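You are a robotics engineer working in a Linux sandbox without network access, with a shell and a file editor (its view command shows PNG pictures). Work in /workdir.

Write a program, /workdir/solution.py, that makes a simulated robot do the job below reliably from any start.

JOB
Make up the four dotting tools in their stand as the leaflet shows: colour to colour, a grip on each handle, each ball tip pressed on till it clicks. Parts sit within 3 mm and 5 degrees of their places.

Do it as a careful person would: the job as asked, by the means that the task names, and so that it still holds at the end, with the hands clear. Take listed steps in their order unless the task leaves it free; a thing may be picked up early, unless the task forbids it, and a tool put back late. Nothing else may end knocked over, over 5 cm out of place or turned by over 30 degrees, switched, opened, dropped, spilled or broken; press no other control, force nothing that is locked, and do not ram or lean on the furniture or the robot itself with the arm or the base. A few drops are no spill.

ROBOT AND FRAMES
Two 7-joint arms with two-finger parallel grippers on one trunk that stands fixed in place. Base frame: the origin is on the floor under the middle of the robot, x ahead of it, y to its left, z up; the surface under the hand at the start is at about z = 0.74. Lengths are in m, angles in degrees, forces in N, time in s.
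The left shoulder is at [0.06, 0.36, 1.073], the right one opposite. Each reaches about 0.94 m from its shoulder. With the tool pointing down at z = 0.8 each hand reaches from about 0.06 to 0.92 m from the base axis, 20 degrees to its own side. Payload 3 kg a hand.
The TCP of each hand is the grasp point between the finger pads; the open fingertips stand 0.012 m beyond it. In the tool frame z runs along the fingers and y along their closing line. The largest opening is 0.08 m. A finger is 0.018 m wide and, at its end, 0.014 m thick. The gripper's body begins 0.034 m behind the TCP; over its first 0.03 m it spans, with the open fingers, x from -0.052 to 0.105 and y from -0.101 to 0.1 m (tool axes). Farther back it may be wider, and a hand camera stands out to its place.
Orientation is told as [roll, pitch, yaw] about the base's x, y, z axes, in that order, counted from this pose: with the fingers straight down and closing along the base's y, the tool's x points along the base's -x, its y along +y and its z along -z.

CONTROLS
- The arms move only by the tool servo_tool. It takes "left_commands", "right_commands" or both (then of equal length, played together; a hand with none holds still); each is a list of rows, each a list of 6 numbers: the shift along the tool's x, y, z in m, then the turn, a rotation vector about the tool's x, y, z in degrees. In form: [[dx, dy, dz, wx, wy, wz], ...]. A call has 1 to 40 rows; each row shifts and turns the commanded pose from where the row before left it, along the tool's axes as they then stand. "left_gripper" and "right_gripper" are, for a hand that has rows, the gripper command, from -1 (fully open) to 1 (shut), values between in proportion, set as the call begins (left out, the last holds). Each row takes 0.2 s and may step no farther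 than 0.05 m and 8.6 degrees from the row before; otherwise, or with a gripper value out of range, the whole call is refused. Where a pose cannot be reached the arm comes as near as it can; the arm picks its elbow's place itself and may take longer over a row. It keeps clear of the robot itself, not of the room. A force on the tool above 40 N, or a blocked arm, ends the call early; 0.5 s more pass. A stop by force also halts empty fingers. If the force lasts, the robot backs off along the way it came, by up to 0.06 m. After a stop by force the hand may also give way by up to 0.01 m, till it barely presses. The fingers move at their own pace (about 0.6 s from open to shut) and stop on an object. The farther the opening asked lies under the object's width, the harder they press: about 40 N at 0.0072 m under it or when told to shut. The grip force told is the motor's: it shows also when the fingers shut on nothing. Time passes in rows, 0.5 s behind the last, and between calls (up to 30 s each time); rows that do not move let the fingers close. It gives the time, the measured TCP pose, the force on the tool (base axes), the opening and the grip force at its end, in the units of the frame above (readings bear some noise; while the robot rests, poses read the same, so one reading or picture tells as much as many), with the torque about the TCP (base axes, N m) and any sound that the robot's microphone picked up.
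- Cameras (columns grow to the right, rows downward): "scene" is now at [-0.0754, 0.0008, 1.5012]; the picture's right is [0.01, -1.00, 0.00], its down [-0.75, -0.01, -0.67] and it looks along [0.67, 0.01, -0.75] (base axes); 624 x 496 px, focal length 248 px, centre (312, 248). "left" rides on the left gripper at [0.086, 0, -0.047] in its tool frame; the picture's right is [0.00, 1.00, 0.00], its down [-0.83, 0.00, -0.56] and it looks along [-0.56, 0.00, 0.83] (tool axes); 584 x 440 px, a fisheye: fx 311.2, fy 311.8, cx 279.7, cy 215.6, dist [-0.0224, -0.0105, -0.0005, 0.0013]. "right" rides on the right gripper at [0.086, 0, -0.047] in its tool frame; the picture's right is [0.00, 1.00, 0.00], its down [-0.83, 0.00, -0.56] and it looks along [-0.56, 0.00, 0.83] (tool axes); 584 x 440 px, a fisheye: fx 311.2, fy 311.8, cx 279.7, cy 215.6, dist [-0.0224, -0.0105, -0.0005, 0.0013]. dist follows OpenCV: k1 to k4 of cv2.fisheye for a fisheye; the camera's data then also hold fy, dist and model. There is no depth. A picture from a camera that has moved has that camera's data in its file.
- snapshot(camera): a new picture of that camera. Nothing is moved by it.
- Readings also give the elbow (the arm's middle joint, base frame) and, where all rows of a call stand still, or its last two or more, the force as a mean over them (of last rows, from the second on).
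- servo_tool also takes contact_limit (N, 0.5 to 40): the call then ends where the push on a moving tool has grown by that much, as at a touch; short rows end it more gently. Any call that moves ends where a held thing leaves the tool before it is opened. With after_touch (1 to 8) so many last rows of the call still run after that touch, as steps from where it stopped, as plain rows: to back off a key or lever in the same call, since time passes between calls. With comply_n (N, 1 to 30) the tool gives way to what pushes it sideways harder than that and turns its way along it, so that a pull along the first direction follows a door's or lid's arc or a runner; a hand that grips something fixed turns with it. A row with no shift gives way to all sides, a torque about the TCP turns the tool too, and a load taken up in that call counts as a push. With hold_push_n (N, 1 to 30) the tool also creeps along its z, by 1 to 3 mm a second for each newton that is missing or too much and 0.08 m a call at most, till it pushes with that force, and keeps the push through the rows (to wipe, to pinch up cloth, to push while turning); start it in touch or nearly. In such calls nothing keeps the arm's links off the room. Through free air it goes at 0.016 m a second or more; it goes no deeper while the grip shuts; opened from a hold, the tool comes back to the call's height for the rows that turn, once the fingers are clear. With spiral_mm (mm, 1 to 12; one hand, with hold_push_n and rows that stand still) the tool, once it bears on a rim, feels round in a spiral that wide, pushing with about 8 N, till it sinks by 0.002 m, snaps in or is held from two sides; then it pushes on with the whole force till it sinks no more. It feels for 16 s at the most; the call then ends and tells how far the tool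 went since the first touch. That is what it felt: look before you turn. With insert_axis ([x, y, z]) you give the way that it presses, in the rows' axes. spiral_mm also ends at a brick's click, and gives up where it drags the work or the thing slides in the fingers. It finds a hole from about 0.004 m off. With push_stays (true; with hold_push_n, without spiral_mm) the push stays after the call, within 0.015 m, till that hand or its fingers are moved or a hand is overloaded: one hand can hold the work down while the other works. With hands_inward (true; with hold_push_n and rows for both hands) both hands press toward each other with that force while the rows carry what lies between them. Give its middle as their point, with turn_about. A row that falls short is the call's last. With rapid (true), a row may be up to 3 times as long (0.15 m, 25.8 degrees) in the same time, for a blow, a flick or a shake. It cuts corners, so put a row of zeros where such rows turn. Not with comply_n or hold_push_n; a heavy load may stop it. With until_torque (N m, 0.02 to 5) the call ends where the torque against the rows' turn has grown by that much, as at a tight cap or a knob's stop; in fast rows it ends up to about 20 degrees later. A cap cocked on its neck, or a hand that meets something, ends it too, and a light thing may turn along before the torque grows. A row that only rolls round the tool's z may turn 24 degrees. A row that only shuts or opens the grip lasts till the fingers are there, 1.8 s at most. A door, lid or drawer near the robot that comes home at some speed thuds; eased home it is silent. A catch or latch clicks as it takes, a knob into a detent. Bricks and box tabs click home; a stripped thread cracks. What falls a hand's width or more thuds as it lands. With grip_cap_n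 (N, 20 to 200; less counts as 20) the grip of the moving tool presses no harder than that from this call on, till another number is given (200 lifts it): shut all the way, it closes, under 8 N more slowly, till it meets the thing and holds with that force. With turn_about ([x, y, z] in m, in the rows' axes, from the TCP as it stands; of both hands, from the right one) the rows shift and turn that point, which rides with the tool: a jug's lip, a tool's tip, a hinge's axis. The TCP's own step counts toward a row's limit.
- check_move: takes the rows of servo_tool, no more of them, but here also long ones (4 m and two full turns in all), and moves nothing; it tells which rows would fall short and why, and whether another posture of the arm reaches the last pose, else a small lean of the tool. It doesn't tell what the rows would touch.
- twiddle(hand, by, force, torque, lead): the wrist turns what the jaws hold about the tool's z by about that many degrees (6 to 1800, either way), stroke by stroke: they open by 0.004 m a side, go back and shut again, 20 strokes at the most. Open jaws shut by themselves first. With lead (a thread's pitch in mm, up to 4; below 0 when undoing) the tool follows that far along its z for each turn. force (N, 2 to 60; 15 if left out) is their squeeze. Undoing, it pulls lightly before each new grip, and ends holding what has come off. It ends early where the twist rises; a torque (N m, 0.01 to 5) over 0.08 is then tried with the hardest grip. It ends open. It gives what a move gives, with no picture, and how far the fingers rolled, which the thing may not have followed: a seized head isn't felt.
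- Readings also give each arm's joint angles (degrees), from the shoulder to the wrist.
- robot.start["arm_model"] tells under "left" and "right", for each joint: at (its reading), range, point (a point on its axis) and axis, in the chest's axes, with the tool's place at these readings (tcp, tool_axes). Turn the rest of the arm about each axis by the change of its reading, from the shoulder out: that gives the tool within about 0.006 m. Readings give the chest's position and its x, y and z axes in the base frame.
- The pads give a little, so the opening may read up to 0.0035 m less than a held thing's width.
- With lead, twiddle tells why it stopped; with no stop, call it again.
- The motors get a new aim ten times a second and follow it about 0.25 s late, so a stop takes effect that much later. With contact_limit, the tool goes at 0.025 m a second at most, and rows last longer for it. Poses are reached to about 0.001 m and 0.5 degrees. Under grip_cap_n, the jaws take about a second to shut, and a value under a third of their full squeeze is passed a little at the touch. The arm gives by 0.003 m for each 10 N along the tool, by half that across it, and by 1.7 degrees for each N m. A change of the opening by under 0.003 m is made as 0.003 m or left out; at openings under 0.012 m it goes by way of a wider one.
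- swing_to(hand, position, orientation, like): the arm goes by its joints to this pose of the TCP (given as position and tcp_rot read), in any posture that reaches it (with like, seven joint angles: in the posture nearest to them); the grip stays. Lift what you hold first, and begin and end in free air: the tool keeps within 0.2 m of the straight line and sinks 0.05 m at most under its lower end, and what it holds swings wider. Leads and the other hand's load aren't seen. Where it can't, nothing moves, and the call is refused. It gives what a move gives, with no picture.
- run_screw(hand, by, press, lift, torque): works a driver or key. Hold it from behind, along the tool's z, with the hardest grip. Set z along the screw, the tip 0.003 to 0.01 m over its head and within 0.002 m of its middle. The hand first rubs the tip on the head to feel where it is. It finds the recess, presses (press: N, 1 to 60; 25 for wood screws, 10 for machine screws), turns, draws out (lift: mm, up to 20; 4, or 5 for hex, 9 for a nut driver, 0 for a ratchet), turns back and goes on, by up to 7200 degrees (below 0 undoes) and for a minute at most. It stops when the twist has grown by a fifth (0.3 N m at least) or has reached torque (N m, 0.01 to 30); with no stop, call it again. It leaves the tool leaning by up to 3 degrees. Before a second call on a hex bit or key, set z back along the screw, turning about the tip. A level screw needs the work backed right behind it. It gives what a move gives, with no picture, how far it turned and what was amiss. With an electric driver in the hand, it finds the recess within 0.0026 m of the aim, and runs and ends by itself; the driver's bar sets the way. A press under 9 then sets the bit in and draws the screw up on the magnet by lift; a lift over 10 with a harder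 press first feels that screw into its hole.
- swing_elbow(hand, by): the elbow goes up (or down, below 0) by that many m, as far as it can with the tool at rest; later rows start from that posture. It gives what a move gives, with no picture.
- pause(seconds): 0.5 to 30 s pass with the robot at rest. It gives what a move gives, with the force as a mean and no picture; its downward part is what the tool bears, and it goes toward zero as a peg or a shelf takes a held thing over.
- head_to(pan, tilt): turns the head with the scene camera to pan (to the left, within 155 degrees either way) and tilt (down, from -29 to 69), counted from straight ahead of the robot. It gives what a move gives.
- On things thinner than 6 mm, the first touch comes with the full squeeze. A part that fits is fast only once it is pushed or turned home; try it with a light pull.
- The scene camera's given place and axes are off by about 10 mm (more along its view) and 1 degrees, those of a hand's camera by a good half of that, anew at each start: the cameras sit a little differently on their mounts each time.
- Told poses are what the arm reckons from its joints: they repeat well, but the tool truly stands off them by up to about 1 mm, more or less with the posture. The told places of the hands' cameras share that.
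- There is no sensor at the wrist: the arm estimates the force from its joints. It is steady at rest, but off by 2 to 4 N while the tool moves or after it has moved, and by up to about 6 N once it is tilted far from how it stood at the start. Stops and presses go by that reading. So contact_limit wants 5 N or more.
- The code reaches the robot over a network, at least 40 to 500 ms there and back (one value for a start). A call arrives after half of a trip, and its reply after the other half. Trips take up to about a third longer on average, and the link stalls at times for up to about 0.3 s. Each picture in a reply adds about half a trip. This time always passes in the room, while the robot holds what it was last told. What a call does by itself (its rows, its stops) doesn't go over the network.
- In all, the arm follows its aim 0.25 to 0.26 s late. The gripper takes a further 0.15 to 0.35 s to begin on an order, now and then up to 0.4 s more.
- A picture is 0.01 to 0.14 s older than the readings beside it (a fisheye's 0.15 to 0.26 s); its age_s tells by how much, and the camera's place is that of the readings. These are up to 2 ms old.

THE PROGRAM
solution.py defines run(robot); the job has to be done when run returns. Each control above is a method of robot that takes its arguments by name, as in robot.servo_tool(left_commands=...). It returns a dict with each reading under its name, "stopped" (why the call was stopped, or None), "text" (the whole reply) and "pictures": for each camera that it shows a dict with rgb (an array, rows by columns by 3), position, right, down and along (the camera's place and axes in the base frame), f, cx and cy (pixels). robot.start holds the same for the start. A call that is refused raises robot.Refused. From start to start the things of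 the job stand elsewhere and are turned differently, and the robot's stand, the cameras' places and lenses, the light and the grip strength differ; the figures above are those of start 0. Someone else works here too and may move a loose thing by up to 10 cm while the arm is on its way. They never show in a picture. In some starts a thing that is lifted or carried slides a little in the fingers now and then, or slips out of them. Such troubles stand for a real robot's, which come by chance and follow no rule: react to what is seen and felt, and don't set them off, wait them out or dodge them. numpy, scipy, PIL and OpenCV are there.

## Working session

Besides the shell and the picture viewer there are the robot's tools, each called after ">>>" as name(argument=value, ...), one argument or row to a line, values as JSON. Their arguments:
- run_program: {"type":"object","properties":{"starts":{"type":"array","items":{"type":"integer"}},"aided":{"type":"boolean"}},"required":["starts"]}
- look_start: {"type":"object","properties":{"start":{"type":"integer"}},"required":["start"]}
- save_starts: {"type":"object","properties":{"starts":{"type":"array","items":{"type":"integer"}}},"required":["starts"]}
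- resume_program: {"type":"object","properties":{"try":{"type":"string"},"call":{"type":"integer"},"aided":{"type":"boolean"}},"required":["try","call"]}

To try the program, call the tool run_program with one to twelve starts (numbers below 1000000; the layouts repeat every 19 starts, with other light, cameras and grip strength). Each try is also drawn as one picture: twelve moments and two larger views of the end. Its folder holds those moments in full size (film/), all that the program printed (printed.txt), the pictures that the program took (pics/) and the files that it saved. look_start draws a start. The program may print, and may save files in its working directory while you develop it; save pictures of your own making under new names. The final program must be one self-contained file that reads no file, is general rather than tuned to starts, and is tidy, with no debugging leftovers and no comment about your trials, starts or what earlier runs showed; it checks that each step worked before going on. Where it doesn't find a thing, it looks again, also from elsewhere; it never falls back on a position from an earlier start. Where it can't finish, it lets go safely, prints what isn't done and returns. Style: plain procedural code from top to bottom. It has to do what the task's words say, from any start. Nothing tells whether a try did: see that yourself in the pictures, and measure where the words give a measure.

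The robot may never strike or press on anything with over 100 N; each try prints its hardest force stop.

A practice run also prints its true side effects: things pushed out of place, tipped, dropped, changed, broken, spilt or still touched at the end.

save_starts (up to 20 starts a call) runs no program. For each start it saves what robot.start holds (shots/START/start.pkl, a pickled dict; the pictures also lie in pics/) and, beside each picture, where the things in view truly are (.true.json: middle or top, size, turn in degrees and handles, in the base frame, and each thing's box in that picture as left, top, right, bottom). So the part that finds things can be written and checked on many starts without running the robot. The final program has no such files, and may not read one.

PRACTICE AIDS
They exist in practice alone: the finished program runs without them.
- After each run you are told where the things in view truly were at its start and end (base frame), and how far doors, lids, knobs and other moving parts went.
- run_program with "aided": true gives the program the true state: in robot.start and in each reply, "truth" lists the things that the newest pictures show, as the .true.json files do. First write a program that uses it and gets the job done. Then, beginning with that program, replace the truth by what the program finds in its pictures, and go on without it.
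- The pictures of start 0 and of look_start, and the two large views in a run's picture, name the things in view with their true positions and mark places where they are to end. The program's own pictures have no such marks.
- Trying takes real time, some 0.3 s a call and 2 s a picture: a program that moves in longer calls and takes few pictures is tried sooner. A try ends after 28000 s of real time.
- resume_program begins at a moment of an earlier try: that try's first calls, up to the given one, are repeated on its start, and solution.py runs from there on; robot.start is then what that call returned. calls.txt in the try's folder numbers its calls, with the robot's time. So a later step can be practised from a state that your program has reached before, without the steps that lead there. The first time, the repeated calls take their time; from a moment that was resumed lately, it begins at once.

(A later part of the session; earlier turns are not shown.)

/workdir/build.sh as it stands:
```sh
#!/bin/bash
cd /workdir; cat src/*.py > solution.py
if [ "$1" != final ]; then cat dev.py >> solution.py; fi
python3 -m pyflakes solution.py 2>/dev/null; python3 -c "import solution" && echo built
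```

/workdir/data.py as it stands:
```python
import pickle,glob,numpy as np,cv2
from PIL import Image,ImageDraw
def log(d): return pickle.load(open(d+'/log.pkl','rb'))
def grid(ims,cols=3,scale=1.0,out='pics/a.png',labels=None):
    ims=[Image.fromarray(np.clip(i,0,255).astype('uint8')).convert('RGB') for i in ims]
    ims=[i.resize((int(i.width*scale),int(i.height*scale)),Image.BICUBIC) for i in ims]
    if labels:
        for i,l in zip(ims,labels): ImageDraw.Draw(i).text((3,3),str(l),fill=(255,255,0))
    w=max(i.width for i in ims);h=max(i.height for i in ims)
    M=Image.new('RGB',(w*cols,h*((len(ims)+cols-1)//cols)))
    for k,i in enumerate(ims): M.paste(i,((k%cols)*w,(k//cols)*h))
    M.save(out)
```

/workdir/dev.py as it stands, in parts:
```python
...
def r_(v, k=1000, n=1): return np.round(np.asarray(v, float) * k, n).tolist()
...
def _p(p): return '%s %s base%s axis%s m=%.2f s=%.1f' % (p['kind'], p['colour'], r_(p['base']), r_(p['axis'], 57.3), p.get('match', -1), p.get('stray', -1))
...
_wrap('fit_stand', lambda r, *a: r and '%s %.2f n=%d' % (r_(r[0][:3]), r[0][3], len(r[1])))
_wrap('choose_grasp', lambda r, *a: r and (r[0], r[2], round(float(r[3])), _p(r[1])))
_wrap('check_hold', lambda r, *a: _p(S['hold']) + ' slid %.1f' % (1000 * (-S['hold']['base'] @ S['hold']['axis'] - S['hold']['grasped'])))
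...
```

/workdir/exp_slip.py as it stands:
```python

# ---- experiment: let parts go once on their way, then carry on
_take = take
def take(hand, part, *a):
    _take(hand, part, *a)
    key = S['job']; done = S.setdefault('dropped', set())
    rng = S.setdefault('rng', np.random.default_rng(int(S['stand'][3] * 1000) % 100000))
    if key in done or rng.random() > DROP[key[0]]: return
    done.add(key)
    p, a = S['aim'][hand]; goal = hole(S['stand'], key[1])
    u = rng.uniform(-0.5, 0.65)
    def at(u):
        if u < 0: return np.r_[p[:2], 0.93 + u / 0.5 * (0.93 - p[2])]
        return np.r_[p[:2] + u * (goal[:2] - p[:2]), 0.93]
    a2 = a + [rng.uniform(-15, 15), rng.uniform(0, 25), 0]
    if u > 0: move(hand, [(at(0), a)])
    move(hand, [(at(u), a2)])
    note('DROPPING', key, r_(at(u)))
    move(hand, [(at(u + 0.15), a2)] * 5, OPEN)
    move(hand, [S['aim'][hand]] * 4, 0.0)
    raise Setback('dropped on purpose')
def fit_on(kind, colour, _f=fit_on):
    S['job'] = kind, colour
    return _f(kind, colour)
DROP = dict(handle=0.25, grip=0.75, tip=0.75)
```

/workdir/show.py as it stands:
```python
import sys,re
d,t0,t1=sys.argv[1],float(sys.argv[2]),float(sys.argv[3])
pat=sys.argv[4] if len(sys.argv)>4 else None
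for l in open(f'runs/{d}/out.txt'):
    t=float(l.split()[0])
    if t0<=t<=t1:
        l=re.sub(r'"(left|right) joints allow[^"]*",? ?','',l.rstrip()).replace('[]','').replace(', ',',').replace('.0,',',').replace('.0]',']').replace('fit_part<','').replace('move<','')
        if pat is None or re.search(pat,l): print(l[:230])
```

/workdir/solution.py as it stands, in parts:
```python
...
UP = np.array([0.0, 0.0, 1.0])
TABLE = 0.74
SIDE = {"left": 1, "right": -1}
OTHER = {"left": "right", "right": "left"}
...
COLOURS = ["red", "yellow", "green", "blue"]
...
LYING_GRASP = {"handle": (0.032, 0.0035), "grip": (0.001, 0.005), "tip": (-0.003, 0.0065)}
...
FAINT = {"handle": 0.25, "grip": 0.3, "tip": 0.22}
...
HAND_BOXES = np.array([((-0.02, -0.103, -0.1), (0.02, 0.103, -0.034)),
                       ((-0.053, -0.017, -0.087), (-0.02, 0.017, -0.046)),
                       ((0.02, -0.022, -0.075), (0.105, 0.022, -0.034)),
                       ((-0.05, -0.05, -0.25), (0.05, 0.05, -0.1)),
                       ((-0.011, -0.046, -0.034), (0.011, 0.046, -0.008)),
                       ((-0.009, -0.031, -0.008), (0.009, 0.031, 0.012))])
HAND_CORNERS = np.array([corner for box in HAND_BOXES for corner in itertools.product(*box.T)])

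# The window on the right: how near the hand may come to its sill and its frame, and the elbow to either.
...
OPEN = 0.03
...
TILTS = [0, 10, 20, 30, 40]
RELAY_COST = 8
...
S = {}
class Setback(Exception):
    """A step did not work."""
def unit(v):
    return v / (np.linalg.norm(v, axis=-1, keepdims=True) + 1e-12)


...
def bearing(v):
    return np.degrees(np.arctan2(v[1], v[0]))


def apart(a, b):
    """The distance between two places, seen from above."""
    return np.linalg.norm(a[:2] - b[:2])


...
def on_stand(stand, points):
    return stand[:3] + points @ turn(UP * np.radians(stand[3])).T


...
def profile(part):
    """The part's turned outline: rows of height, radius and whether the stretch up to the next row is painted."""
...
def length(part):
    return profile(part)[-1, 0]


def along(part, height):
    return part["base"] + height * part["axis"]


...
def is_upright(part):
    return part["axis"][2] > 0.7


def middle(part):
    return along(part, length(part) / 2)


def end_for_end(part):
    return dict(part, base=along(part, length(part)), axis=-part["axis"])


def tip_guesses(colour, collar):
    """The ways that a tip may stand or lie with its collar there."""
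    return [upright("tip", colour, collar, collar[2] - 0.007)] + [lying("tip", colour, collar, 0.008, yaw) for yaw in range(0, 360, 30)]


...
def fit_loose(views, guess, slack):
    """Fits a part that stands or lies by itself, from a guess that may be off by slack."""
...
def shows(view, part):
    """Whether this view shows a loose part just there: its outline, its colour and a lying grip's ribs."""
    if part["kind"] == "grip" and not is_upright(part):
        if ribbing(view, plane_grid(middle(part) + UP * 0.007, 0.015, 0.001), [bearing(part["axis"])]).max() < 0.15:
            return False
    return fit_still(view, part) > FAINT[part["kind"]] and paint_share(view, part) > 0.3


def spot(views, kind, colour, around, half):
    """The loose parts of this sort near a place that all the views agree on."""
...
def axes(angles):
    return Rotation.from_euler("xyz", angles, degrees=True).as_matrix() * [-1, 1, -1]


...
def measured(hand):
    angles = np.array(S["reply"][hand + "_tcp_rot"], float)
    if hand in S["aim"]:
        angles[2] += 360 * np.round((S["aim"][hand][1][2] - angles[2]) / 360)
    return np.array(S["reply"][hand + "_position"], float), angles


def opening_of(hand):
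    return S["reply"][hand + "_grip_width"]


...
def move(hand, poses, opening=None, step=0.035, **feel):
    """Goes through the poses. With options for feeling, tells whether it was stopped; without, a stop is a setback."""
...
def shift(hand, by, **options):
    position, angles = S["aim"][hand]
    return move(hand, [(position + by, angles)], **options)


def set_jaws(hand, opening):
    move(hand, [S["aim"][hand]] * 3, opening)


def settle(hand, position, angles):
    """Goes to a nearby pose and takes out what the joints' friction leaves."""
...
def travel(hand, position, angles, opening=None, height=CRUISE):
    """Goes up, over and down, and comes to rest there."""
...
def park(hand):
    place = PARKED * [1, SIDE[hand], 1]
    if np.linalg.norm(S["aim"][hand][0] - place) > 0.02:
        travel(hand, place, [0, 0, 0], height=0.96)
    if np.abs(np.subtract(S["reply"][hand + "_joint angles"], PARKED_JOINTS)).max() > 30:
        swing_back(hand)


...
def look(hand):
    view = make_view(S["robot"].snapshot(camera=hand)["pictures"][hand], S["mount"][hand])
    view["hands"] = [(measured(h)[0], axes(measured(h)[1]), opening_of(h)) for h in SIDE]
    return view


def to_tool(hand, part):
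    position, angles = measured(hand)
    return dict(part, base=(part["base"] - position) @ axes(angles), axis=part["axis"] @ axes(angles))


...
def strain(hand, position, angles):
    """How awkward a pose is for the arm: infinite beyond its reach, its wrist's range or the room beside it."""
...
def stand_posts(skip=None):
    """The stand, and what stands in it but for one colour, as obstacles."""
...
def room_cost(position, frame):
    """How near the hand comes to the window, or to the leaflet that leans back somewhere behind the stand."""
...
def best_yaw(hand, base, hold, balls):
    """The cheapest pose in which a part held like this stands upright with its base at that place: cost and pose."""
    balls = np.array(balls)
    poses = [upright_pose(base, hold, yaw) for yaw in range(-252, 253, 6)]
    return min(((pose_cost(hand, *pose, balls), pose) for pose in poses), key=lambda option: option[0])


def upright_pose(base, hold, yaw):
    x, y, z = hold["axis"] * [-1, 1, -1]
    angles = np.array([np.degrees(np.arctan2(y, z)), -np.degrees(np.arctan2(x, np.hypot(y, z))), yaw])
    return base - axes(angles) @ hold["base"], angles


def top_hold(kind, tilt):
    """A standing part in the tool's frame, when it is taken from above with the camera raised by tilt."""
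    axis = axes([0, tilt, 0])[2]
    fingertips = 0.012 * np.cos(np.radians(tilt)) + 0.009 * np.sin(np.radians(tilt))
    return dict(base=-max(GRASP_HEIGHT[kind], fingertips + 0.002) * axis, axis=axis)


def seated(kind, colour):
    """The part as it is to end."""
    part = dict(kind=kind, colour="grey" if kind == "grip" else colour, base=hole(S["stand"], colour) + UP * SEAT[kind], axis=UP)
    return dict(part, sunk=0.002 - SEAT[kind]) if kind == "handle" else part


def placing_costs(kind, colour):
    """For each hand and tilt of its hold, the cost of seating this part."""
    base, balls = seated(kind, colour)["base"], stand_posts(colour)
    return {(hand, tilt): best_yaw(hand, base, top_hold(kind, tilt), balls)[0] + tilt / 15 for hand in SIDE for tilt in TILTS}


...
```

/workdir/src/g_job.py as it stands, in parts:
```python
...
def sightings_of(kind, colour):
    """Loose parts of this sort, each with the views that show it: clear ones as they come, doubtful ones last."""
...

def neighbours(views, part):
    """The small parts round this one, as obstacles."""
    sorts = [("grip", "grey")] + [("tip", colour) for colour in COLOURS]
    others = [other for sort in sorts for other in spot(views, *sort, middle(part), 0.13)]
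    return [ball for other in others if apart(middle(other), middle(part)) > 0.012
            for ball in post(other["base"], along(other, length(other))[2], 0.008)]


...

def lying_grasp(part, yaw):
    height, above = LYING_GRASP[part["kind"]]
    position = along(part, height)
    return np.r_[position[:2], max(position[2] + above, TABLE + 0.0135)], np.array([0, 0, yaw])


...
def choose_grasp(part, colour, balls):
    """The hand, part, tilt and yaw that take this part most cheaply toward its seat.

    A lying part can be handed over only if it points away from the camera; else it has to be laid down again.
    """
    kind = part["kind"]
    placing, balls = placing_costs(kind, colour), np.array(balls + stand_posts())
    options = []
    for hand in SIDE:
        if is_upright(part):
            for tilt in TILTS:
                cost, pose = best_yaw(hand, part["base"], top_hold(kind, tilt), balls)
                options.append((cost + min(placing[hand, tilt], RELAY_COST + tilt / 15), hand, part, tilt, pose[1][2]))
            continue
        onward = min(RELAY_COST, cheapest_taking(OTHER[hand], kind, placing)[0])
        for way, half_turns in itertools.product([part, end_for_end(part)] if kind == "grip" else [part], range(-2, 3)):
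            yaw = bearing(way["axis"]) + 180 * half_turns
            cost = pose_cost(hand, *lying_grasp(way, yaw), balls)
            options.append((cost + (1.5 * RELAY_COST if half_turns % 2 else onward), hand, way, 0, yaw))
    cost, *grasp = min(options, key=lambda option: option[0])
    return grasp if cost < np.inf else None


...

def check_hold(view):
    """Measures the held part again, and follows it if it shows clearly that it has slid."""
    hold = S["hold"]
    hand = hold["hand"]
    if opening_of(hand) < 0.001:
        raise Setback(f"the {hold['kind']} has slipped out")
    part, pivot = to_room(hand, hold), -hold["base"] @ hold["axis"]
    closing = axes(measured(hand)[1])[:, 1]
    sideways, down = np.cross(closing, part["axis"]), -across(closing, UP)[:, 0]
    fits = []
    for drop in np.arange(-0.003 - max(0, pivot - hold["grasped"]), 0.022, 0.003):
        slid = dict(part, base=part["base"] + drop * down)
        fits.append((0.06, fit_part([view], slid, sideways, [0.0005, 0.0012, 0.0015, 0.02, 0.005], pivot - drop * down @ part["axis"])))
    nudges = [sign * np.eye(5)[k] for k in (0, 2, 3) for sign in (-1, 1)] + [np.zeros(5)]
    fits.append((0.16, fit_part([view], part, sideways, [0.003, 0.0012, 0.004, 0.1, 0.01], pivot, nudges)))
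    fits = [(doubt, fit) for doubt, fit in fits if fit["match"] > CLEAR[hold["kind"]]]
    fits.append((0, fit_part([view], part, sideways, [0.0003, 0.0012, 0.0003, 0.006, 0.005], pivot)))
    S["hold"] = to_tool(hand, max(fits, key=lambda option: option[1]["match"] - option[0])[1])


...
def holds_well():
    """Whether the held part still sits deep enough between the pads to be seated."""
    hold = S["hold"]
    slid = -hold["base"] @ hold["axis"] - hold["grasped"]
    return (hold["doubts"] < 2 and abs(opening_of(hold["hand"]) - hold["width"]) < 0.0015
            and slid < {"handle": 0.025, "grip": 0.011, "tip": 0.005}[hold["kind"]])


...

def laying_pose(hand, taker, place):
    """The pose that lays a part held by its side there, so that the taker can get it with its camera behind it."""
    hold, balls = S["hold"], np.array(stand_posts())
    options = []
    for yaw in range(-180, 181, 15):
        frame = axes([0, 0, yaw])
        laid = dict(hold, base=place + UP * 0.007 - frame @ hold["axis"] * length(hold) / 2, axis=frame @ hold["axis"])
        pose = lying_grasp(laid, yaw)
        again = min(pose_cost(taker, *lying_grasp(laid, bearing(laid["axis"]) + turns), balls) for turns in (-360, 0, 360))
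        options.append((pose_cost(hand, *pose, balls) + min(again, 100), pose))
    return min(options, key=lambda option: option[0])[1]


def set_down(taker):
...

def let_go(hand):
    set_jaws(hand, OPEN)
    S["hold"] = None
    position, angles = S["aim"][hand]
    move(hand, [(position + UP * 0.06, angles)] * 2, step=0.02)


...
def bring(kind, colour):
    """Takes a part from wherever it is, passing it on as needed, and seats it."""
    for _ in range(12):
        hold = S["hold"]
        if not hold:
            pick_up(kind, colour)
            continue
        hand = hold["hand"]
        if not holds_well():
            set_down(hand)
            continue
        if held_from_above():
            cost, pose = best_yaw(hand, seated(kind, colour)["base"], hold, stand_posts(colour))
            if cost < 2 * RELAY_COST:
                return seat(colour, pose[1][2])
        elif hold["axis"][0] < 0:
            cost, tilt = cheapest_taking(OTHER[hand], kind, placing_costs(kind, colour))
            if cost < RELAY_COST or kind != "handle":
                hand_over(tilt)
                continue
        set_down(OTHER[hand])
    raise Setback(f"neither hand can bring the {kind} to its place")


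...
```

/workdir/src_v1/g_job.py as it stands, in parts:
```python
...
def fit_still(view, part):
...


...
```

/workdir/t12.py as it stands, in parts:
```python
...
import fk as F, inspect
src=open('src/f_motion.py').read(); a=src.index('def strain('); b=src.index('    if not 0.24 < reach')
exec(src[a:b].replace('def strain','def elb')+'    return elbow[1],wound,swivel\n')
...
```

>>> run_program(
  starts=[0,1],
  aided=true,
)

```text
start 0: the program ran to its end; ended at 1118 s after 809 calls; force stops 0; side effects: none; picture: runs/015_start0/film.png
truly, at the start (base frame, m): tool stand middle [0.604, 0.046, 0.759], turned -28.0 degrees; red tool handle middle [0.648, 0.373, 0.758], turned 96.0 degrees; grey finger grip middle [0.56, -0.218, 0.76], turned -105.0 degrees; yellow tool handle middle [0.663, 0.224, 0.758], turned 96.0 degrees; grey finger grip middle [0.547, -0.267, 0.76], turned -105.0 degrees; green tool handle middle [0.658, 0.273, 0.758], turned 96.0 degrees; grey finger grip middle [0.534, -0.315, 0.76], turned -105.0 degrees; blue tool handle middle [0.653, 0.323, 0.758], turned 96.0 degrees; grey finger grip middle [0.52, -0.363, 0.76], turned -105.0 degrees; red ball tip middle [0.601, -0.333, 0.763], turned 75.0 degrees; yellow ball tip middle [0.614, -0.285, 0.764], turned 75.0 degrees; green ball tip middle [0.627, -0.237, 0.766], turned 75.0 degrees; blue ball tip middle [0.588, -0.382, 0.768], turned 75.0 degrees; tip tray middle [0.574, -0.3, 0.745], turned -105.0 degrees; handle tray middle [0.66, 0.298, 0.749], turned -84.0 degrees; leaflet middle [0.891, -0.004, 0.873], turned -96.0 degrees
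truly, at the end (base frame, m): tool stand middle [0.604, 0.046, 0.759], turned -28.0 degrees; red tool handle middle [0.527, 0.093, 0.8], turned 25.0 degrees; grey finger grip middle [0.686, 0.01, 0.827], turned -94.0 degrees; yellow tool handle middle [0.58, 0.065, 0.8], turned 20.0 degrees; grey finger grip middle [0.58, 0.066, 0.827], turned 38.0 degrees; green tool handle middle [0.633, 0.037, 0.8], turned 20.0 degrees; grey finger grip middle [0.526, 0.093, 0.827], turned 168.0 degrees; blue tool handle middle [0.686, 0.01, 0.8], turned 19.0 degrees; grey finger grip middle [0.633, 0.037, 0.827], turned 115.0 degrees; red ball tip middle [0.527, 0.093, 0.861], turned -132.0 degrees; yellow ball tip middle [0.58, 0.065, 0.861], turned 37.0 degrees; green ball tip middle [0.633, 0.037, 0.863], turned 65.0 degrees; blue ball tip middle [0.687, 0.009, 0.865], turned -97.0 degrees; yellow fabric paint middle [0.56, 0.5, 0.779], turned -60.0 degrees; tip tray middle [0.574, -0.3, 0.745], turned -105.0 degrees; pink fabric paint middle [0.56, 0.565, 0.779], turned -75.0 degrees
64 blue handle: dropped on purpose
200 yellow handle: dropped on purpose
349 blue grip: dropped on purpose
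404 green grip: the grip is no longer where it was seen
436 green grip: dropped on purpose
530 yellow grip: dropped on purpose
553 yellow grip: the grip is no longer where it was seen
750 blue tip: dropped on purpose
897 yellow tip: dropped on purpose
1034 red tip: dropped on purpose
1118 All four tools are made up.

start 1: the program ran to its end; ended at 2946 s after 1605 calls; force stops 0; side effects: none; picture: runs/015_start1/film.png
truly, at the start (base frame, m): tool stand middle [0.735, 0.035, 0.759], turned -31.0 degrees; red tool handle middle [0.67, 0.369, 0.758], turned 80.0 degrees; grey finger grip middle [0.598, -0.21, 0.76], turned -100.0 degrees; yellow tool handle middle [0.644, 0.221, 0.758], turned 80.0 degrees; grey finger grip middle [0.589, -0.259, 0.76], turned -100.0 degrees; green tool handle middle [0.653, 0.271, 0.758], turned 80.0 degrees; grey finger grip middle [0.581, -0.309, 0.76], turned -100.0 degrees; blue tool handle middle [0.662, 0.32, 0.758], turned 80.0 degrees; grey finger grip middle [0.573, -0.358, 0.76], turned -100.0 degrees; red ball tip middle [0.65, -0.321, 0.763], turned 80.0 degrees; yellow ball tip middle [0.658, -0.271, 0.764], turned 80.0 degrees; green ball tip middle [0.667, -0.222, 0.766], turned 80.0 degrees; blue ball tip middle [0.642, -0.37, 0.768], turned 80.0 degrees; tip tray middle [0.62, -0.29, 0.745], turned -100.0 degrees; handle tray middle [0.662, 0.294, 0.749], turned -100.0 degrees
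truly, at the end (base frame, m): tool stand middle [0.735, 0.035, 0.759], turned -31.0 degrees; red tool handle middle [0.661, 0.087, 0.8], turned 17.0 degrees; grey finger grip middle [0.814, -0.007, 0.827], turned 128.0 degrees; yellow tool handle middle [0.712, 0.056, 0.8], turned 17.0 degrees; grey finger grip middle [0.662, -0.17, 0.749], turned 115.0 degrees; green tool handle middle [0.764, 0.025, 0.8], turned -174.0 degrees; grey finger grip middle [0.764, 0.025, 0.827], turned 26.0 degrees; blue tool handle middle [0.815, -0.006, 0.8], turned -175.0 degrees; grey finger grip middle [0.712, 0.056, 0.827], turned -36.0 degrees; red ball tip middle [0.648, -0.321, 0.763], turned 81.0 degrees; yellow ball tip middle [0.638, -0.305, 0.752], turned -88.0 degrees; green ball tip middle [0.764, 0.025, 0.863], turned -99.0 degrees; blue ball tip middle [0.814, -0.007, 0.865], turned -39.0 degrees; yellow fabric paint middle [0.61, 0.5, 0.779], turned -60.0 degrees; tip tray middle [0.618, -0.29, 0.745], turned -99.0 degrees; pink fabric paint middle [0.61, 0.565, 0.779], turned -75.0 degrees
348 blue grip: dropped on purpose
438 green grip: dropped on purpose
464 green grip: the hand met something beside the grip
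491 green grip: the hand met something beside the grip
566 yellow grip: the hand met something beside the grip
593 yellow grip: the hand met something beside the grip
630 yellow grip: dropped on purpose
724 red grip: the hand met something beside the grip
752 red grip: the hand met something beside the grip
838 red grip: the hand met something beside the grip
935 red grip: the hand met something beside the grip
1033 red grip: the hand met something beside the grip
1118 red grip: the hand met something beside the grip
1203 red grip: the hand met something beside the grip
1231 red grip: the hand met something beside the grip
1257 red grip: the hand met something beside the grip
1345 red grip: the hand met something beside the grip
1431 red grip: the hand met something beside the grip
1517 red grip: the hand met something beside the grip
1614 red grip: the hand met something beside the grip
1711 red grip: the hand met something beside the grip
1852 yellow tip: dropped on purpose
1895 yellow tip: the hand met something beside the tip
1961 yellow tip: the hand met something beside the tip
2069 yellow tip: the hand met something beside the tip
2167 yellow tip: the tip is no longer where it was seen
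2215 yellow tip: the tip is no longer where it was seen
2338 yellow tip: the hand met something beside the tip
2459 yellow tip: the tip is no longer where it was seen
2504 yellow tip: the tip is no longer where it was seen
2551 yellow tip: the tip is no longer where it was seen
2674 yellow tip: the hand met something beside the tip
2729 yellow tip: the hand met something beside the tip
2812 yellow tip: no tip was found that a hand can take
2914 yellow tip: no tip was found that a hand can take
2946 Not done: red grip, red tip, yellow tip
```

```bash
cd /workdir; python3 show.py 015_start0 750 850 | grep -v "PIC\|SPOT\|recover" | cut -c1-170 | head -70
```

```text
 760.8   servo r [626.4,-198.8,959.9] [0.3,14.9,-0.2] j[7,22,8,104,1,69,15] F[-2,-1.8,-1] w29.9 travel<lookouts<sightings_of 
 762.6   servo r [667.1,-88.8,960.2] [0.1,15,0] j[15,36,10,82,0,77,24] F[-0.6,-1.4,0] w29.9 travel<lookouts<sightings_of 
 762.6 CHOOSE_GRASP ('right',0,-85,'tip blue base[657.9,-184.9,749] axis[4.6,-57,2.8] m=0.64 s=0.3')
 775.6   servo r [657.7,-182.5,905.8] [-0.2,0,-85.5] j[23,25,-7,110,4,45,100] F[-2.2,-2.6,-0.5] w29.9 travel<close_in<g 
 777.2   servo r [658,-181.3,805.1] [-0.2,0,-85.4] j[22,36,-6,110,6,35,98] F[-1.9,-0.6,-1.1] w29.9 close_in<g<pick_up 
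 777.2 CLOSE_IN tip blue base[658.7,-185.2,747.7] axis[3.1,-56.9,5.6] m=0.62 s=1.2
 779.4   servo r [658.7,-181.7,794.3] [-0.2,0.1,-86.7] j[22,37,-6,109,6,34,99] F[-2.5,-1.2,-1.9] w29.9 settle<take<take 
 781.8   servo r [659.1,-182.8,753.7] [-0.2,0,-86.7] j[22,42,-5,108,7,30,99] F[-2.9,-1.7,0.7] w29.9 shift<take<take 
 781.8 FIT fit_loose<take<take n3 tip blue base[658.8,-185.3,747.3] axis[3.2,-56.8,6.4] m=0.60 s=0.7 d[0,-0.1,-0.4]
 781.8 FIT fit_still<take<take n1 tip blue base[658.8,-185.3,747.3] axis[3.2,-56.8,6.4] m=0.53 s=0.2 d[0.1,-0,-0]
 783.5   servo r [659,-182.9,753.5] [-0.2,0,-86.7] j[22,42,-5,108,7,30,99] F[-2.9,-1.5,0.9] w12.7 set_jaws<close_on<take 
 784.8   servo r [658.8,-183.6,803.7] [-0.2,0,-86.7] j[21,36,-5,110,5,35,100] F[-1.1,-1,0] w12.7 shift<take<take 
 784.8 TRUTH held err [0.2,-0.7,-0.9] tilt 82
 784.8 CHECK_HOLD tip blue base[-3,-0.1,5.9] axis[-56.8,0,-7.4] m=0.57 s=1.0 slid -0.5
 786.6   servo r [658.4,-183.2,930.6] [-0.2,0,-86.7] j[22,22,-6,110,3,48,101] F[-3.6,-2.2,-2.5] w12.7 travel<hand_over<bring 
 792.1   servo r [505.7,39.7,999.4] [-0.1,-10,89.9] j[16,11,26,119,4,45,-52] F[-1.7,-2.4,-2.7] w12.7 travel<hand_over<bring 
 792.1 TRUTH held err [0.8,1.5,-0] tilt 72
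 792.1 CHECK_HOLD tip blue base[-1.8,0.8,6.1] axis[-56.8,0.1,-7.6] m=0.56 s=1.1 slid 0.7
 796.4   servo l [503.3,163.9,1033.1] [0.2,-80.2,-90.5] j[13,1,-13,141,84,82,-142] F[4.9,-4.9,-2] w29.9 travel<hand_over<bring 
 797.7   servo l [502.7,115.8,1016.3] [-0.2,-80.2,-90.2] j[17,4,-9,140,90,78,-143] F[3.2,-7.7,-0.6] w29.9 hand_over<bring<fit_on 
 797.7 TRUTH held err [-0.2,0.5,-0.4] tilt 72
 797.7 FIT hand_over<bring<fit_on n1 tip blue base[504.8,41.1,994.7] axis[-0,54.7,17] m=0.59 s=0.7 d[-0.1,-1.5,1]
 799.0   servo l [504,86.6,1009.4] [-0.1,-80.1,-90.3] j[19,5,-7,139,94,76,-144] F[3.1,-5.8,-2.1] w29.9 hand_over<bring<fit_on 
 799.0 TRUTH held err [-0.1,0.4,-0.4] tilt 72
 799.0 FIT hand_over<bring<fit_on n2 tip blue base[504.8,41.4,994.6] axis[-0.1,54.7,16.9] m=0.59 s=0.4 d[0,0.3,-0.1]
 800.4   servo l [503.4,63.1,1001.2] [-0.1,-80.1,-89.8] j[20,7,-5,138,97,74,-145] F[4.2,-5,-2] w29.9 hand_over<bring<fit_on 
 800.4 TRUTH held err [-0.2,0.4,-0.4] tilt 72
 800.4 FIT hand_over<bring<fit_on n3 tip blue base[504.8,41.6,994.6] axis[-0.1,54.8,16.7] m=0.59 s=0.5 d[0,0.2,-0.1]
 802.3   servo l [504.4,63.5,1001.3] [-0.1,-80.1,-89.7] j[20,7,-5,138,97,74,-145] F[7.1,-5.4,-1] w13.0 set_jaws<close_on<hand_over 
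 803.8   servo r [505.6,40,999.3] [-0.1,-10,90] j[16,11,26,119,4,45,-52] F[-2.3,-1,-0.2] w34.6 set_jaws<hand_over<bring 
 804.8   servo r [505.3,29.1,1058.2] [0,-10,89.9] j[14,5,26,116,7,53,-54] F[-3.6,-1.9,-2.8] w34.6 shift<hand_over<bring 
 804.8 TRUTH held err [0.7,-0.8,-0.1] tilt 72
 804.8 CHECK_HOLD tip blue base[2.7,-0.7,22.4] axis[-7,-0,-56.9] m=0.59 s=1.4 slid -0.3
 808.6   servo r [519.8,-390.2,999.5] [0.3,0,0] j[-10,-9,6,141,2,49,-5] F[-1.7,-1.8,-0.1] w34.6 travel<park<hand_over 
 812.0   servo l [684.6,9.5,920] [0.1,-7.2,-29.9] j[57,40,-34,92,28,49,-16] F[1.1,-0.4,-0.1] w13.0 travel<line_up<seat 
 812.0 TRUTH held err [0.3,-1.2,0.3] tilt 1
 812.0 CHECK_HOLD tip blue base[2.7,-0.3,22.4] axis[-7,0,-56.9] m=0.68 s=0.5 slid -0.3
 812.0 FIT_STAND [605.6,51.3,777.9] 332.20 n=36
 813.6   servo l [684.8,9.3,892.7] [0.1,-7.1,-30] j[56,43,-32,92,29,46,-17] F[1.2,-0.7,-0.3] w13.0 line_up<seat<bring 
 813.6 TRUTH held err [0.7,0,0] tilt 1
 813.6 CHECK_HOLD tip blue base[2.8,-0.4,22.5] axis[-7.1,0,-56.9] m=0.65 s=0.5 slid -0.2
 813.6 FIT_STAND [605.6,51.6,778] 332.19 n=36
 813.6 FIT fit_in_stand<line_up<seat n2 grip grey base[684.8,9.5,811.9] axis[-0,0.1,57.3] m=0.59 s=0.7 d[-0.4,-0.2,-0.1]
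 815.0   servo l [684.5,9.4,877.9] [0.1,-7.1,-30] j[55,44,-31,92,30,45,-17] F[1.7,-1.5,0.3] w13.0 settle<line_up<seat 
 815.7   servo l [684.6,10.4,877] [0.1,-7.1,-30] j[55,44,-31,92,30,45,-18] F[1.4,-0.6,0.2] w13.0 shift<settle<line_up 
 816.5   servo l [685.4,9.5,877.8] [0.1,-7,-30] j[55,44,-31,92,30,45,-17] F[1.1,0.6,0.3] w13.0 shift<settle<line_up 
 816.5 HEIGHT_OVER_SEAT 13.1
 818.2   servo l [686,9.4,869.5] [0.1,-7.3,-30] j[54,45,-30,92,30,44,-18] F[-0.3,-0.7,-0.9] w13.0 shift<press_home<seat ["stopped in row 5 (left hand): the force on the t
 818.2 HEIGHT_OVER_SEAT 4.8
 819.1   servo l [685.9,9.1,869.3] [-0.2,-6.9,-30] j[54,45,-30,91,30,45,-18] F[0,-0.3,3.6] w13.0 shift<press_home<seat 
 820.1   servo l [685.6,8.9,869.2] [-0.2,-7,-30] j[54,45,-30,91,30,45,-18] F[0,-0.1,7] w13.0 shift<press_home<seat 
 821.0   servo l [686.5,9,868.6] [-0.2,-7.1,-30] j[54,45,-30,91,30,44,-18] F[-0.4,-0.5,8.5] w13.0 shift<press_home<seat 
 822.0   servo l [687.1,9.6,867.8] [-0.2,-7.2,-29.9] j[54,45,-30,91,30,44,-18] F[-0.7,-0.5,10.4] w13.0 shift<press_home<seat 
 822.9   servo l [686.8,9.6,864] [-0.2,-7.1,-29.9] j[54,45,-30,91,30,44,-18] F[-0.1,-0.3,7] w13.0 shift<press_home<seat ['heard: snap']
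 824.9   servo l [686.8,9.9,864.2] [-0.2,-7,-29.9] j[54,45,-30,91,30,44,-18] F[-0.3,-0.3,-0.2] w29.9 set_jaws<let_go<seat 
 826.4   servo l [685.9,9.3,919.2] [-0.2,-7,-29.9] j[55,40,-32,91,27,49,-16] F[0.1,-0.3,-1.3] w29.9 let_go<seat<bring 
 826.4 FIT_STAND [605.7,51.4,778.5] 332.18 n=36
 826.4 FIT fit_in_stand<shows_seated<g n1 tip blue base[685.8,9.7,842.8] axis[0.1,0.1,57.3] m=0.55 s=0.7 d[0.4,0.3,0.3]
 826.4 SHOWS_SEATED True
 826.4 ===== tip green
 827.5   servo l [685.5,8.8,959.5] [-0.2,-7,-29.9] j[56,37,-33,90,24,53,-14] F[0.5,-1.2,-0.5] w29.9 travel<park<lookouts 
 831.1   servo l [521.3,389.9,1001.4] [0.2,0.1,-0.1] j[53,-16,-56,140,-18,51,10] F[0.8,-0.3,-1.1] w29.9 travel<park<lookouts 
 833.4   swing l [520,389.9,999.9] [-0.2,0.1,-0.2] j[-1,-9,-2,141,-0,49,-4] F[-0.6,-0.3,-1] w29.9 swing_back<park<lookouts<sightings_of
 834.7   servo r [519.7,-334.5,959.8] [0,14.9,-0.1] j[-7,2,10,132,1,62,3] F[-2.1,-0.9,-0.9] w34.6 travel<lookouts<sightings_of 
 836.6   servo r [559.7,-224.6,959.7] [0.1,14.9,0.2] j[-0,11,15,120,1,64,14] F[-2.6,-1.1,-2.1] w34.6 travel<lookouts<sightings_of 
 836.6 CHOOSE_GRASP ('right',0,30,'tip green base[628.4,-237.4,744.8] axis[-0,0,57.3] m=0.41 s=0.6')
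 842.8   servo r [628.6,-237,906.1] [0.3,-0.3,30.1] j[-2,19,15,120,-7,41,-13] F[-3.7,-2.6,-2.1] w29.6 travel<close_in<g 
 844.4   servo r [627.9,-236.5,809.6] [0.3,-0.3,30.1] j[-0,30,12,120,-11,30,-10] F[-2.5,-2.5,-0.6] w29.6 close_in<g<pick_up 
 844.4 CLOSE_IN tip green base[627.7,-237.3,744.3] axis[-0,-0.1,57.3] m=0.49 s=0.5
 846.5   servo r [627.6,-236.5,800.1] [-0.2,-0.1,30.1] j[1,32,11,120,-12,30,-10] F[0.6,-0.6,-0.6] w29.6 settle<take<take 
```

```bash
cd /workdir; python3 show.py 015_start1 440 495 'CHOOSE|CLOSE|take|PRINT' | cut -c1-170;  python3 show.py 015_start1 1852 1965 'CHOOSE|CLOSE|shift<take|PRINT|PIC.*close_in|SPOT tip' | cut -c1-170 | head -30
```

```text
 452.8 CHOOSE_GRASP ('right',0,27,'grip grey base[675.6,-162.7,751.9] axis[-50.6,-25.7,-8.2] m=0.58 s=0.4')
 459.7 CLOSE_IN grip grey base[676,-163.1,748.7] axis[-51.9,-24.3,0.8] m=0.66 s=2.3
 461.2   servo r [675.5,-163.4,794] [0.1,0.1,25.5] j[25,40,-7,104,8,36,-13] F[-1.1,-0.1,-2.3] w29.9 settle<take<take 
 463.9   servo r [675.7,-163.6,761.1] [0,0.1,25.5] j[24,44,-7,103,8,34,-13] F[-0.3,-0.5,-0.6] w30.2 shift<take<take ["stopped in row 9 (right hand): the force on the tool
 463.9 PRINT green grip: the hand met something beside the grip
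 479.7 CHOOSE_GRASP ('right',0,26,'grip grey base[675.7,-163.6,748.3] axis[-51.7,-24.7,0.5] m=0.64 s=0.8')
 486.8 CLOSE_IN grip grey base[676.1,-163.5,747.6] axis[-52,-23.9,1.6] m=0.65 s=0.4
 488.2   servo r [675.1,-163.7,793.4] [0.3,0,24.6] j[24,40,-6,104,7,36,-12] F[-1.7,-0.3,-0.8] w29.9 settle<take<take 
 490.7   servo r [675.7,-164.2,761.1] [0,-0.1,24.5] j[23,44,-6,103,7,33,-12] F[-1.3,-0.5,-1.7] w29.9 shift<take<take ["stopped in row 8 (right hand): the force on the too
 490.7 PRINT green grip: the hand met something beside the grip
1852.4 PRINT yellow tip: dropped on purpose
1867.6 SPOT tip yellow [([640,-308,750],(0.64),False_)]
1867.6 SPOT tip red [([650,-321,765],(0.34),True_)]
1867.6 SPOT tip yellow [([640,-308,750],(0.64),False_)]
1867.6 SPOT tip green 
1867.6 SPOT tip blue 
1867.6 CHOOSE_GRASP None
1879.0 SPOT tip yellow [([640,-307,751],(0.7),False_)]
1879.0 SPOT tip red 
1879.0 SPOT tip yellow [([640,-307,751],(0.69),False_)]
1879.0 SPOT tip green 
1879.0 SPOT tip blue 
1879.0 CHOOSE_GRASP ('right',0,2,'tip yellow base[658.9,-306.6,750.9] axis[-57.2,-2.4,0.9] m=0.70 s=0.3')
1888.0 PIC 397 right close_in<g<pick_up<bring
1890.1 PIC 398 right close_in<g<pick_up<bring
1890.1 CLOSE_IN tip yellow base[659.2,-306.7,751.4] axis[-57.3,-1.5,0.7] m=0.55 s=0.3
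1895.3   servo r [663.7,-306.1,773.9] [-0.3,0.3,1.7] j[1,38,4,113,-6,30,7] F[-1.5,-0.1,-0.9] w29.9 shift<take<take ["stopped in row 8 (right hand): the force on the tool 
1895.3 PRINT yellow tip: the hand met something beside the tip
1910.0 SPOT tip yellow [([640,-308,751],(0.54),False_)]
1910.0 SPOT tip red [([650,-321,765],(0.4),True_)]
1910.0 SPOT tip yellow [([640,-308,751],(0.54),False_)]
1910.0 SPOT tip green 
1910.0 SPOT tip blue 
1910.0 CHOOSE_GRASP None
1921.1 SPOT tip yellow [([640,-308,751],(0.62),False_)]
1921.1 SPOT tip red [([650,-321,764],(0.35),True_)]
1921.1 SPOT tip yellow [([640,-308,751],(0.62),False_)]
1921.1 SPOT tip green 
1921.1 SPOT tip blue 
1921.1 CHOOSE_GRASP None
```

```bash
cd /workdir; cat > t29.py <<'E'
from lib import *
import sys
L=log('runs/'+sys.argv[1])
ims=[];lab=[]
for t in sys.argv[2:]:
    i=max(i for i,e in enumerate(L) if e['t']<=float(t)+0.05)
    ims.append(L[i]['pic']['rgb'][120:400,120:440]);lab.append('%d %s'%(i,t))
grid(ims,4,1.25,labels=lab)
E
python3 t29.py 015_start1 458 460 1888 1890.1
```

```text
(no output)
```

View /workdir/pics/a.png

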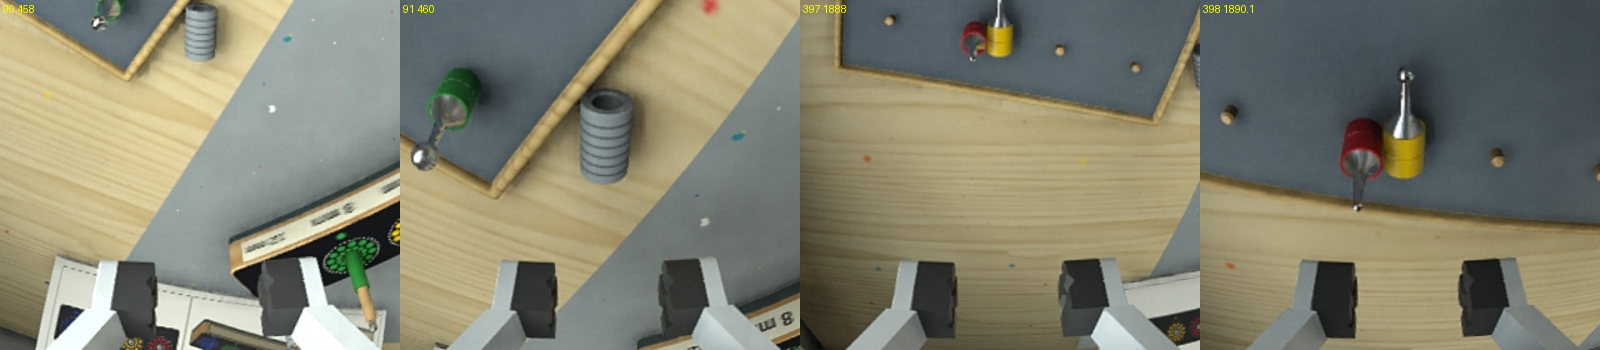

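```bash
cd /workdir; cat > ed.py <<'E'
import re
def sub(f,a,b):
    s=open(f).read(); assert s.count(a)==1,(f,a,s.count(a)); open(f,'w').write(s.replace(a,b))
def subfn(f,name,new):
    s=open(f).read(); m=re.search(r'^def %s\(.*?(?=^\n\n(def |# ---)|\Z)'%name,s,re.S|re.M); assert m,name
    new=new.strip('\n')
    open(f,'w').write(s[:m.start()]+(new+'\n'+s[m.end():] if new else s[m.end()+2:]))
A,B,C,D,E_,F,G=['src/'+n+'.py' for n in ('a_head','b_camera','c_stand','d_outline','e_spot','f_motion','g_job')]
E
python3 - <<'E'
from ed import *
sub(A,'''                       ((-0.05, -0.05, -0.25), (0.05, 0.05, -0.1)),
                       ((-0.011, -0.046, -0.034), (0.011, 0.046, -0.008)),
                       ((-0.009, -0.031, -0.008), (0.009, 0.031, 0.012))])
HAND_CORNERS = np.array([corner for box in HAND_BOXES for corner in itertools.product(*box.T)])
''','''                       ((-0.05, -0.05, -0.25), (0.05, 0.05, -0.1))])
HAND_CORNERS = np.array([corner for box in HAND_BOXES for corner in itertools.product(*box.T)])
''')
sub(D,'''def along(part, height):''','''def radius_at(part, height):
    return np.interp(height, *profile(part)[:, :2].T)


def along(part, height):''')
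subfn(F,'post','''
def obstacle(part):
    """A part as a row of balls (x, y, z, radius)."""
    heights = np.arange(0.003, length(part), 0.004)
    return np.column_stack([along(part, heights[:, None]), np.maximum(radius_at(part, heights), 0.004)])
''')
subfn(F,'stand_posts','''
def stand_obstacles(skip=None):
    """The stand, and what stands in it but for one colour, as balls."""
    top = [[*on_stand(S["stand"], np.array([x, y, -0.008])), 0.008]
           for x in np.linspace(-0.118, 0.118, 21) for y in np.linspace(-0.038, 0.026, 6)]
    tools = [obstacle(seated(kind, colour)) for colour in COLOURS for kind in S["fitted"][colour] if colour != skip]
    return np.concatenate([top] + tools)
''')
subfn(F,'pose_cost','''
def finger_boxes(opening):
    """Boxes round the fingers, with the room that they sweep as they shut."""
    inner, outer = max(0, opening / 2 - 0.01), opening / 2
    boxes = np.array([((-0.011, inner, -0.034), (0.011, outer + 0.031, -0.008)), ((-0.009, inner, -0.008), (0.009, outer + 0.016, 0.012))])
    return np.concatenate([boxes, np.sort(boxes * [1, -1, 1], axis=1)])


def pose_cost(hand, position, angles, balls, opening=OPEN):
    """The strain of a pose, and more near an obstacle or near a pose that failed; infinite where it would touch."""
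    cost, frame = strain(hand, position, angles), axes(angles)
    if cost == np.inf:
        return cost
    centres = (balls[:, :3] - position) @ frame
    gap = min((np.linalg.norm(np.maximum(0, np.maximum(low - centres, centres - high)), axis=1) - balls[:, 3]).min()
              for low, high in [*HAND_BOXES, *finger_boxes(opening)])
    cost += sum(4 for place, turned in S["failed"] if apart(place, position) < 0.02 and np.linalg.norm(axes(turned) - frame) < 0.6)
    return cost + room_cost(position, frame) + (max(0, 0.012 - gap) / 0.005) ** 2 if gap > 0.002 else np.inf
''')
sub(F,'''    balls = np.array(balls)
''','')
for f in (F,G):
    s=open(f).read().replace('np.array(stand_posts())','stand_obstacles()').replace('stand_posts(','stand_obstacles('); open(f,'w').write(s)
subfn(G,'neighbours','''
def obstacles_round(views, part):
    """The stand and the loose parts round this one, as balls."""
    sorts = [("grip", "grey")] + list(itertools.product(["handle", "tip"], COLOURS))
    others = [other for sort in sorts if sort != (part["kind"], part["colour"]) or sort[0] == "grip"
              for other in spot(views, *sort, middle(part), 0.13)]
    return np.concatenate([stand_obstacles()] + [obstacle(other) for other in others if apart(middle(other), middle(part)) > 0.012])
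''')
s=open(G).read()
a=s.index('def lying_grasp'); b=s.index('def check_hold')
new='''# A grasp is a dict: hand, tilt, yaw and, for a mere pinch, its share: how far across the part the fingers close.

def lying_grasp(part, yaw):
    height, above = LYING_GRASP[part["kind"]]
    position = along(part, height)
    return np.r_[position[:2], max(position[2] + above, TABLE + 0.0135)], np.array([0, 0, yaw])


def pinch(part, yaw, share):
    """The pose that straddles a lying part at any yaw, and the opening that this takes."""
    frame, heights = axes([0, 0, yaw]), np.linspace(0.0002, length(part) - 0.0002, 40)[:, None]
    flank = radius_at(part, heights) * unit(np.cross(UP, part["axis"]))
    edge = np.concatenate([along(part, heights) + flank, along(part, heights) - flank]) @ frame
    x = edge[:, 0].min() + share * np.ptp(edge[:, 0])
    y = edge[np.abs(edge[:, 0] - x) < 0.012, 1]
    position = frame @ [x, (y.min() + y.max()) / 2, 0] + UP * lying_grasp(part, yaw)[0][2]
    return position, np.array([0, 0, yaw]), np.ptp(y) + 0.009


def grasp_pose(part, grasp):
    """The hand's position, angles and opening for this grasp."""
    yaw = grasp["yaw"]
    if grasp["share"]:
        return pinch(part, yaw, grasp["share"])
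    if is_upright(part):
        return *upright_pose(part["base"], top_hold(part["kind"], grasp["tilt"]), yaw), OPEN
    return *lying_grasp(part, yaw + (bearing(part["axis"]) - yaw + 180) % 360 - 180), OPEN


def cheapest_taking(hand, kind, placing):
    """The cost and tilt with which this hand best takes a part out of the other one."""
    return min((placing[hand, tilt], tilt) for tilt in (TILTS if kind == "handle" else [0]))


def standing_grasps(hand, part, placing, balls):
    for tilt in TILTS:
        cost, (_, angles) = best_yaw(hand, part["base"], top_hold(part["kind"], tilt), balls)
        yield cost + min(placing[hand, tilt], RELAY_COST + tilt / 15), part, dict(hand=hand, tilt=tilt, yaw=angles[2], share=None)


def lying_grasps(hand, part, placing, balls):
    """Grasps from which the part can be handed over, and dearer pinches that only get it out into the open."""
    onward = min(RELAY_COST, cheapest_taking(OTHER[hand], part["kind"], placing)[0])
    for way in [part, end_for_end(part)] if part["kind"] == "grip" else [part]:
        for yaw in bearing(way["axis"]) + np.array([-360, 0, 360]):
            yield pose_cost(hand, *lying_grasp(way, yaw), balls) + onward, way, dict(hand=hand, yaw=yaw, share=None)
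    for skew, share in itertools.product(np.arange(-360, 361, 22.5), (0.2, 0.35, 0.5, 0.7)):
        yaw = bearing(part["axis"]) + skew
        position, angles, opening = pinch(part, yaw, share)
        if 0.018 < opening < 0.07:
            doubt = 1 + 2 * abs(np.sin(np.radians(2 * skew))) + 20 * opening + abs(share - 0.4)
            yield pose_cost(hand, position, angles, balls, opening) + RELAY_COST + doubt, part, dict(hand=hand, yaw=yaw, share=share)


def choose_grasp(part, colour, balls):
    """The cheapest way to take this part toward its seat: its cost, the part and the grasp."""
    placing, grasps = placing_costs(part["kind"], colour), standing_grasps if is_upright(part) else lying_grasps
    return min((option for hand in SIDE for option in grasps(hand, part, placing, balls)), key=lambda option: option[0])


def close_in(part, grasp):
    """Brings the hand over a sighted part. Gives the part as it shows from there, and the views."""
    hand, kind = grasp["hand"], part["kind"]
    park(OTHER[hand])
    position, angles, opening = grasp_pose(part, grasp)
    travel(hand, np.r_[position[:2], max(0.905, position[2] + 0.1)], angles, opening)
    views = [look(hand)]
    move(hand, [(position + UP * 0.05, angles)] * 2, step=0.025)
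    views.append(look(hand))
    part = fit_loose(views, part, 0.002)
    rivals = [fit_loose(views, guess, 0.003) for guess in tip_guesses(part["colour"], along(part, 0.008))] if kind == "tip" else []
    part = max([part] + [rival for rival in rivals if rival["axis"] @ part["axis"] < 0.9], key=lambda fit: fit["support"])
    if not shows(views[-1], part) or part["stray"] > 5:
        raise Setback(f"the {kind} is no longer where it was seen")
    return part, views


def take(part, grasp, views):
    """Comes down on a part and lifts it. A lying one is pinched even if a finger rests on a tray's rim."""
    hand, kind = grasp["hand"], part["kind"]
    position, angles, opening = grasp_pose(part, grasp)
    settle(hand, position + UP * 0.04, angles)
    shift(hand, position - measured(hand)[0], step=0.005, contact_limit=10)
    short = measured(hand)[0][2] - position[2]
    if short > (0.003 if is_upright(part) else 0.01):
        raise Setback(f"the hand met something beside the {kind}")
    views.append(look(hand))
    part = fit_loose(views, part, 0.001)
    if fit_still(views[-1], part) < FAINT[kind]:
        raise Setback(f"the {kind} is not between the fingers")
    close_on(hand, part, makeshift=bool(grasp["share"]) or short > 0.003)
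    shift(hand, UP * 0.05, step=0.02)
    check_hold(look(hand))


def close_on(hand, part, makeshift=False):
    """Shuts the fingers, checks the width, and notes how the part sits between them."""
    opening = opening_of(hand)
    set_jaws(hand, 0)
    hold = to_tool(hand, part)
    height = -hold["base"] @ hold["axis"]
    widths = [2 * radius_at(part, height + np.linspace(-0.009, 0.009, 19)).max()]
    widths += [2 * radius_at(part, 0.01), length(part)] * makeshift
    if not any(width - 0.003 < opening_of(hand) < width + 0.001 for width in widths):
        set_jaws(hand, opening)
        raise Setback(f"the fingers missed the {part['kind']}")
    if not makeshift:
        axis = unit(hold["axis"] * [1, 0, 1])
        hold = dict(hold, base=along(hold, height) * [1, 0, 1] - height * axis, axis=axis)
    S["hold"] = dict(hold, hand=hand, width=opening_of(hand), opening=opening, grasped=height, doubts=0, makeshift=makeshift)


def pick_up(kind, colour):
    for part, views in sightings_of(kind, "grey" if kind == "grip" else colour):
        balls = obstacles_round(views, part)
        for _ in range(2):
            cost, planned, grasp = choose_grasp(part, colour, balls)
            if cost == np.inf:
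                break
            S["near"] = middle(planned)
            part, views = close_in(planned, grasp)
            if part["axis"] @ planned["axis"] > 0.9:
                return take(part, grasp, views)
    raise Setback(f"no {kind} was found that a hand can take")


'''
s=s[:a].rstrip('\n')+'\n'+new+s[b:]; open(G,'w').write(s)
sub(G,'''        raise Setback(f"the {hold['kind']} has slipped out")
''','''        raise Setback(f"the {hold['kind']} has slipped out")
    if hold["makeshift"]:
        return
''')
sub(G,'''    return (hold["doubts"] < 2 and''','''    return (not hold["makeshift"] and hold["doubts"] < 2 and''')
sub(G,'''        elif hold["axis"][0] < 0:
''','''        else:
''')
subfn(G,'laying_pose','''
def laying_pose(hand, taker, place):
    """The pose that lays a part held by its side there, turned so that the taker can get it."""
    hold, balls = S["hold"], stand_obstacles()
    options = []
    for yaw in range(-180, 181, 15):
        frame = axes([0, 0, yaw])
        position = np.r_[(place - frame @ middle(hold))[:2], TABLE + 0.014]
        laid = dict(hold, base=position + frame @ hold["base"], axis=frame @ hold["axis"])
        again = min(pose_cost(taker, *lying_grasp(laid, bearing(laid["axis"]) + turns), balls) for turns in (-360, 0, 360))
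        options.append((pose_cost(hand, position, [0, 0, yaw], balls) + min(again, 100), position, np.array([0, 0, yaw])))
    return min(options, key=lambda option: option[0])[1:]
''')
sub(G,'''def let_go(hand):
    set_jaws(hand, OPEN)
''','''def let_go(hand):
    set_jaws(hand, max(OPEN, S["hold"]["opening"]))
''')
sub('dev.py',"r and (r[0], r[2], round(float(r[3])), _p(r[1])))","(round(float(r[0]), 1), {k: v if k != 'yaw' else round(float(v)) for k, v in r[2].items()}, _p(r[1])))")
sub('exp_slip.py','''def take(hand, part, *a):
    _take(hand, part, *a)
''','''def take(part, grasp, views):
    _take(part, grasp, views); hand = grasp['hand']
''')
E
./build.sh; cat exp_slip.py >> solution.py; sed -n '/picking up/,/def pinch/p' src/g_job.py | head
```

```text
built
# ---------------------------------------------------------------- picking up
# A grasp is a dict: hand, tilt, yaw and, for a mere pinch, its share: how far across the part the fingers close.

def lying_grasp(part, yaw):
    height, above = LYING_GRASP[part["kind"]]
    position = along(part, height)
    return np.r_[position[:2], max(position[2] + above, TABLE + 0.0135)], np.array([0, 0, yaw])


def pinch(part, yaw, share):
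```

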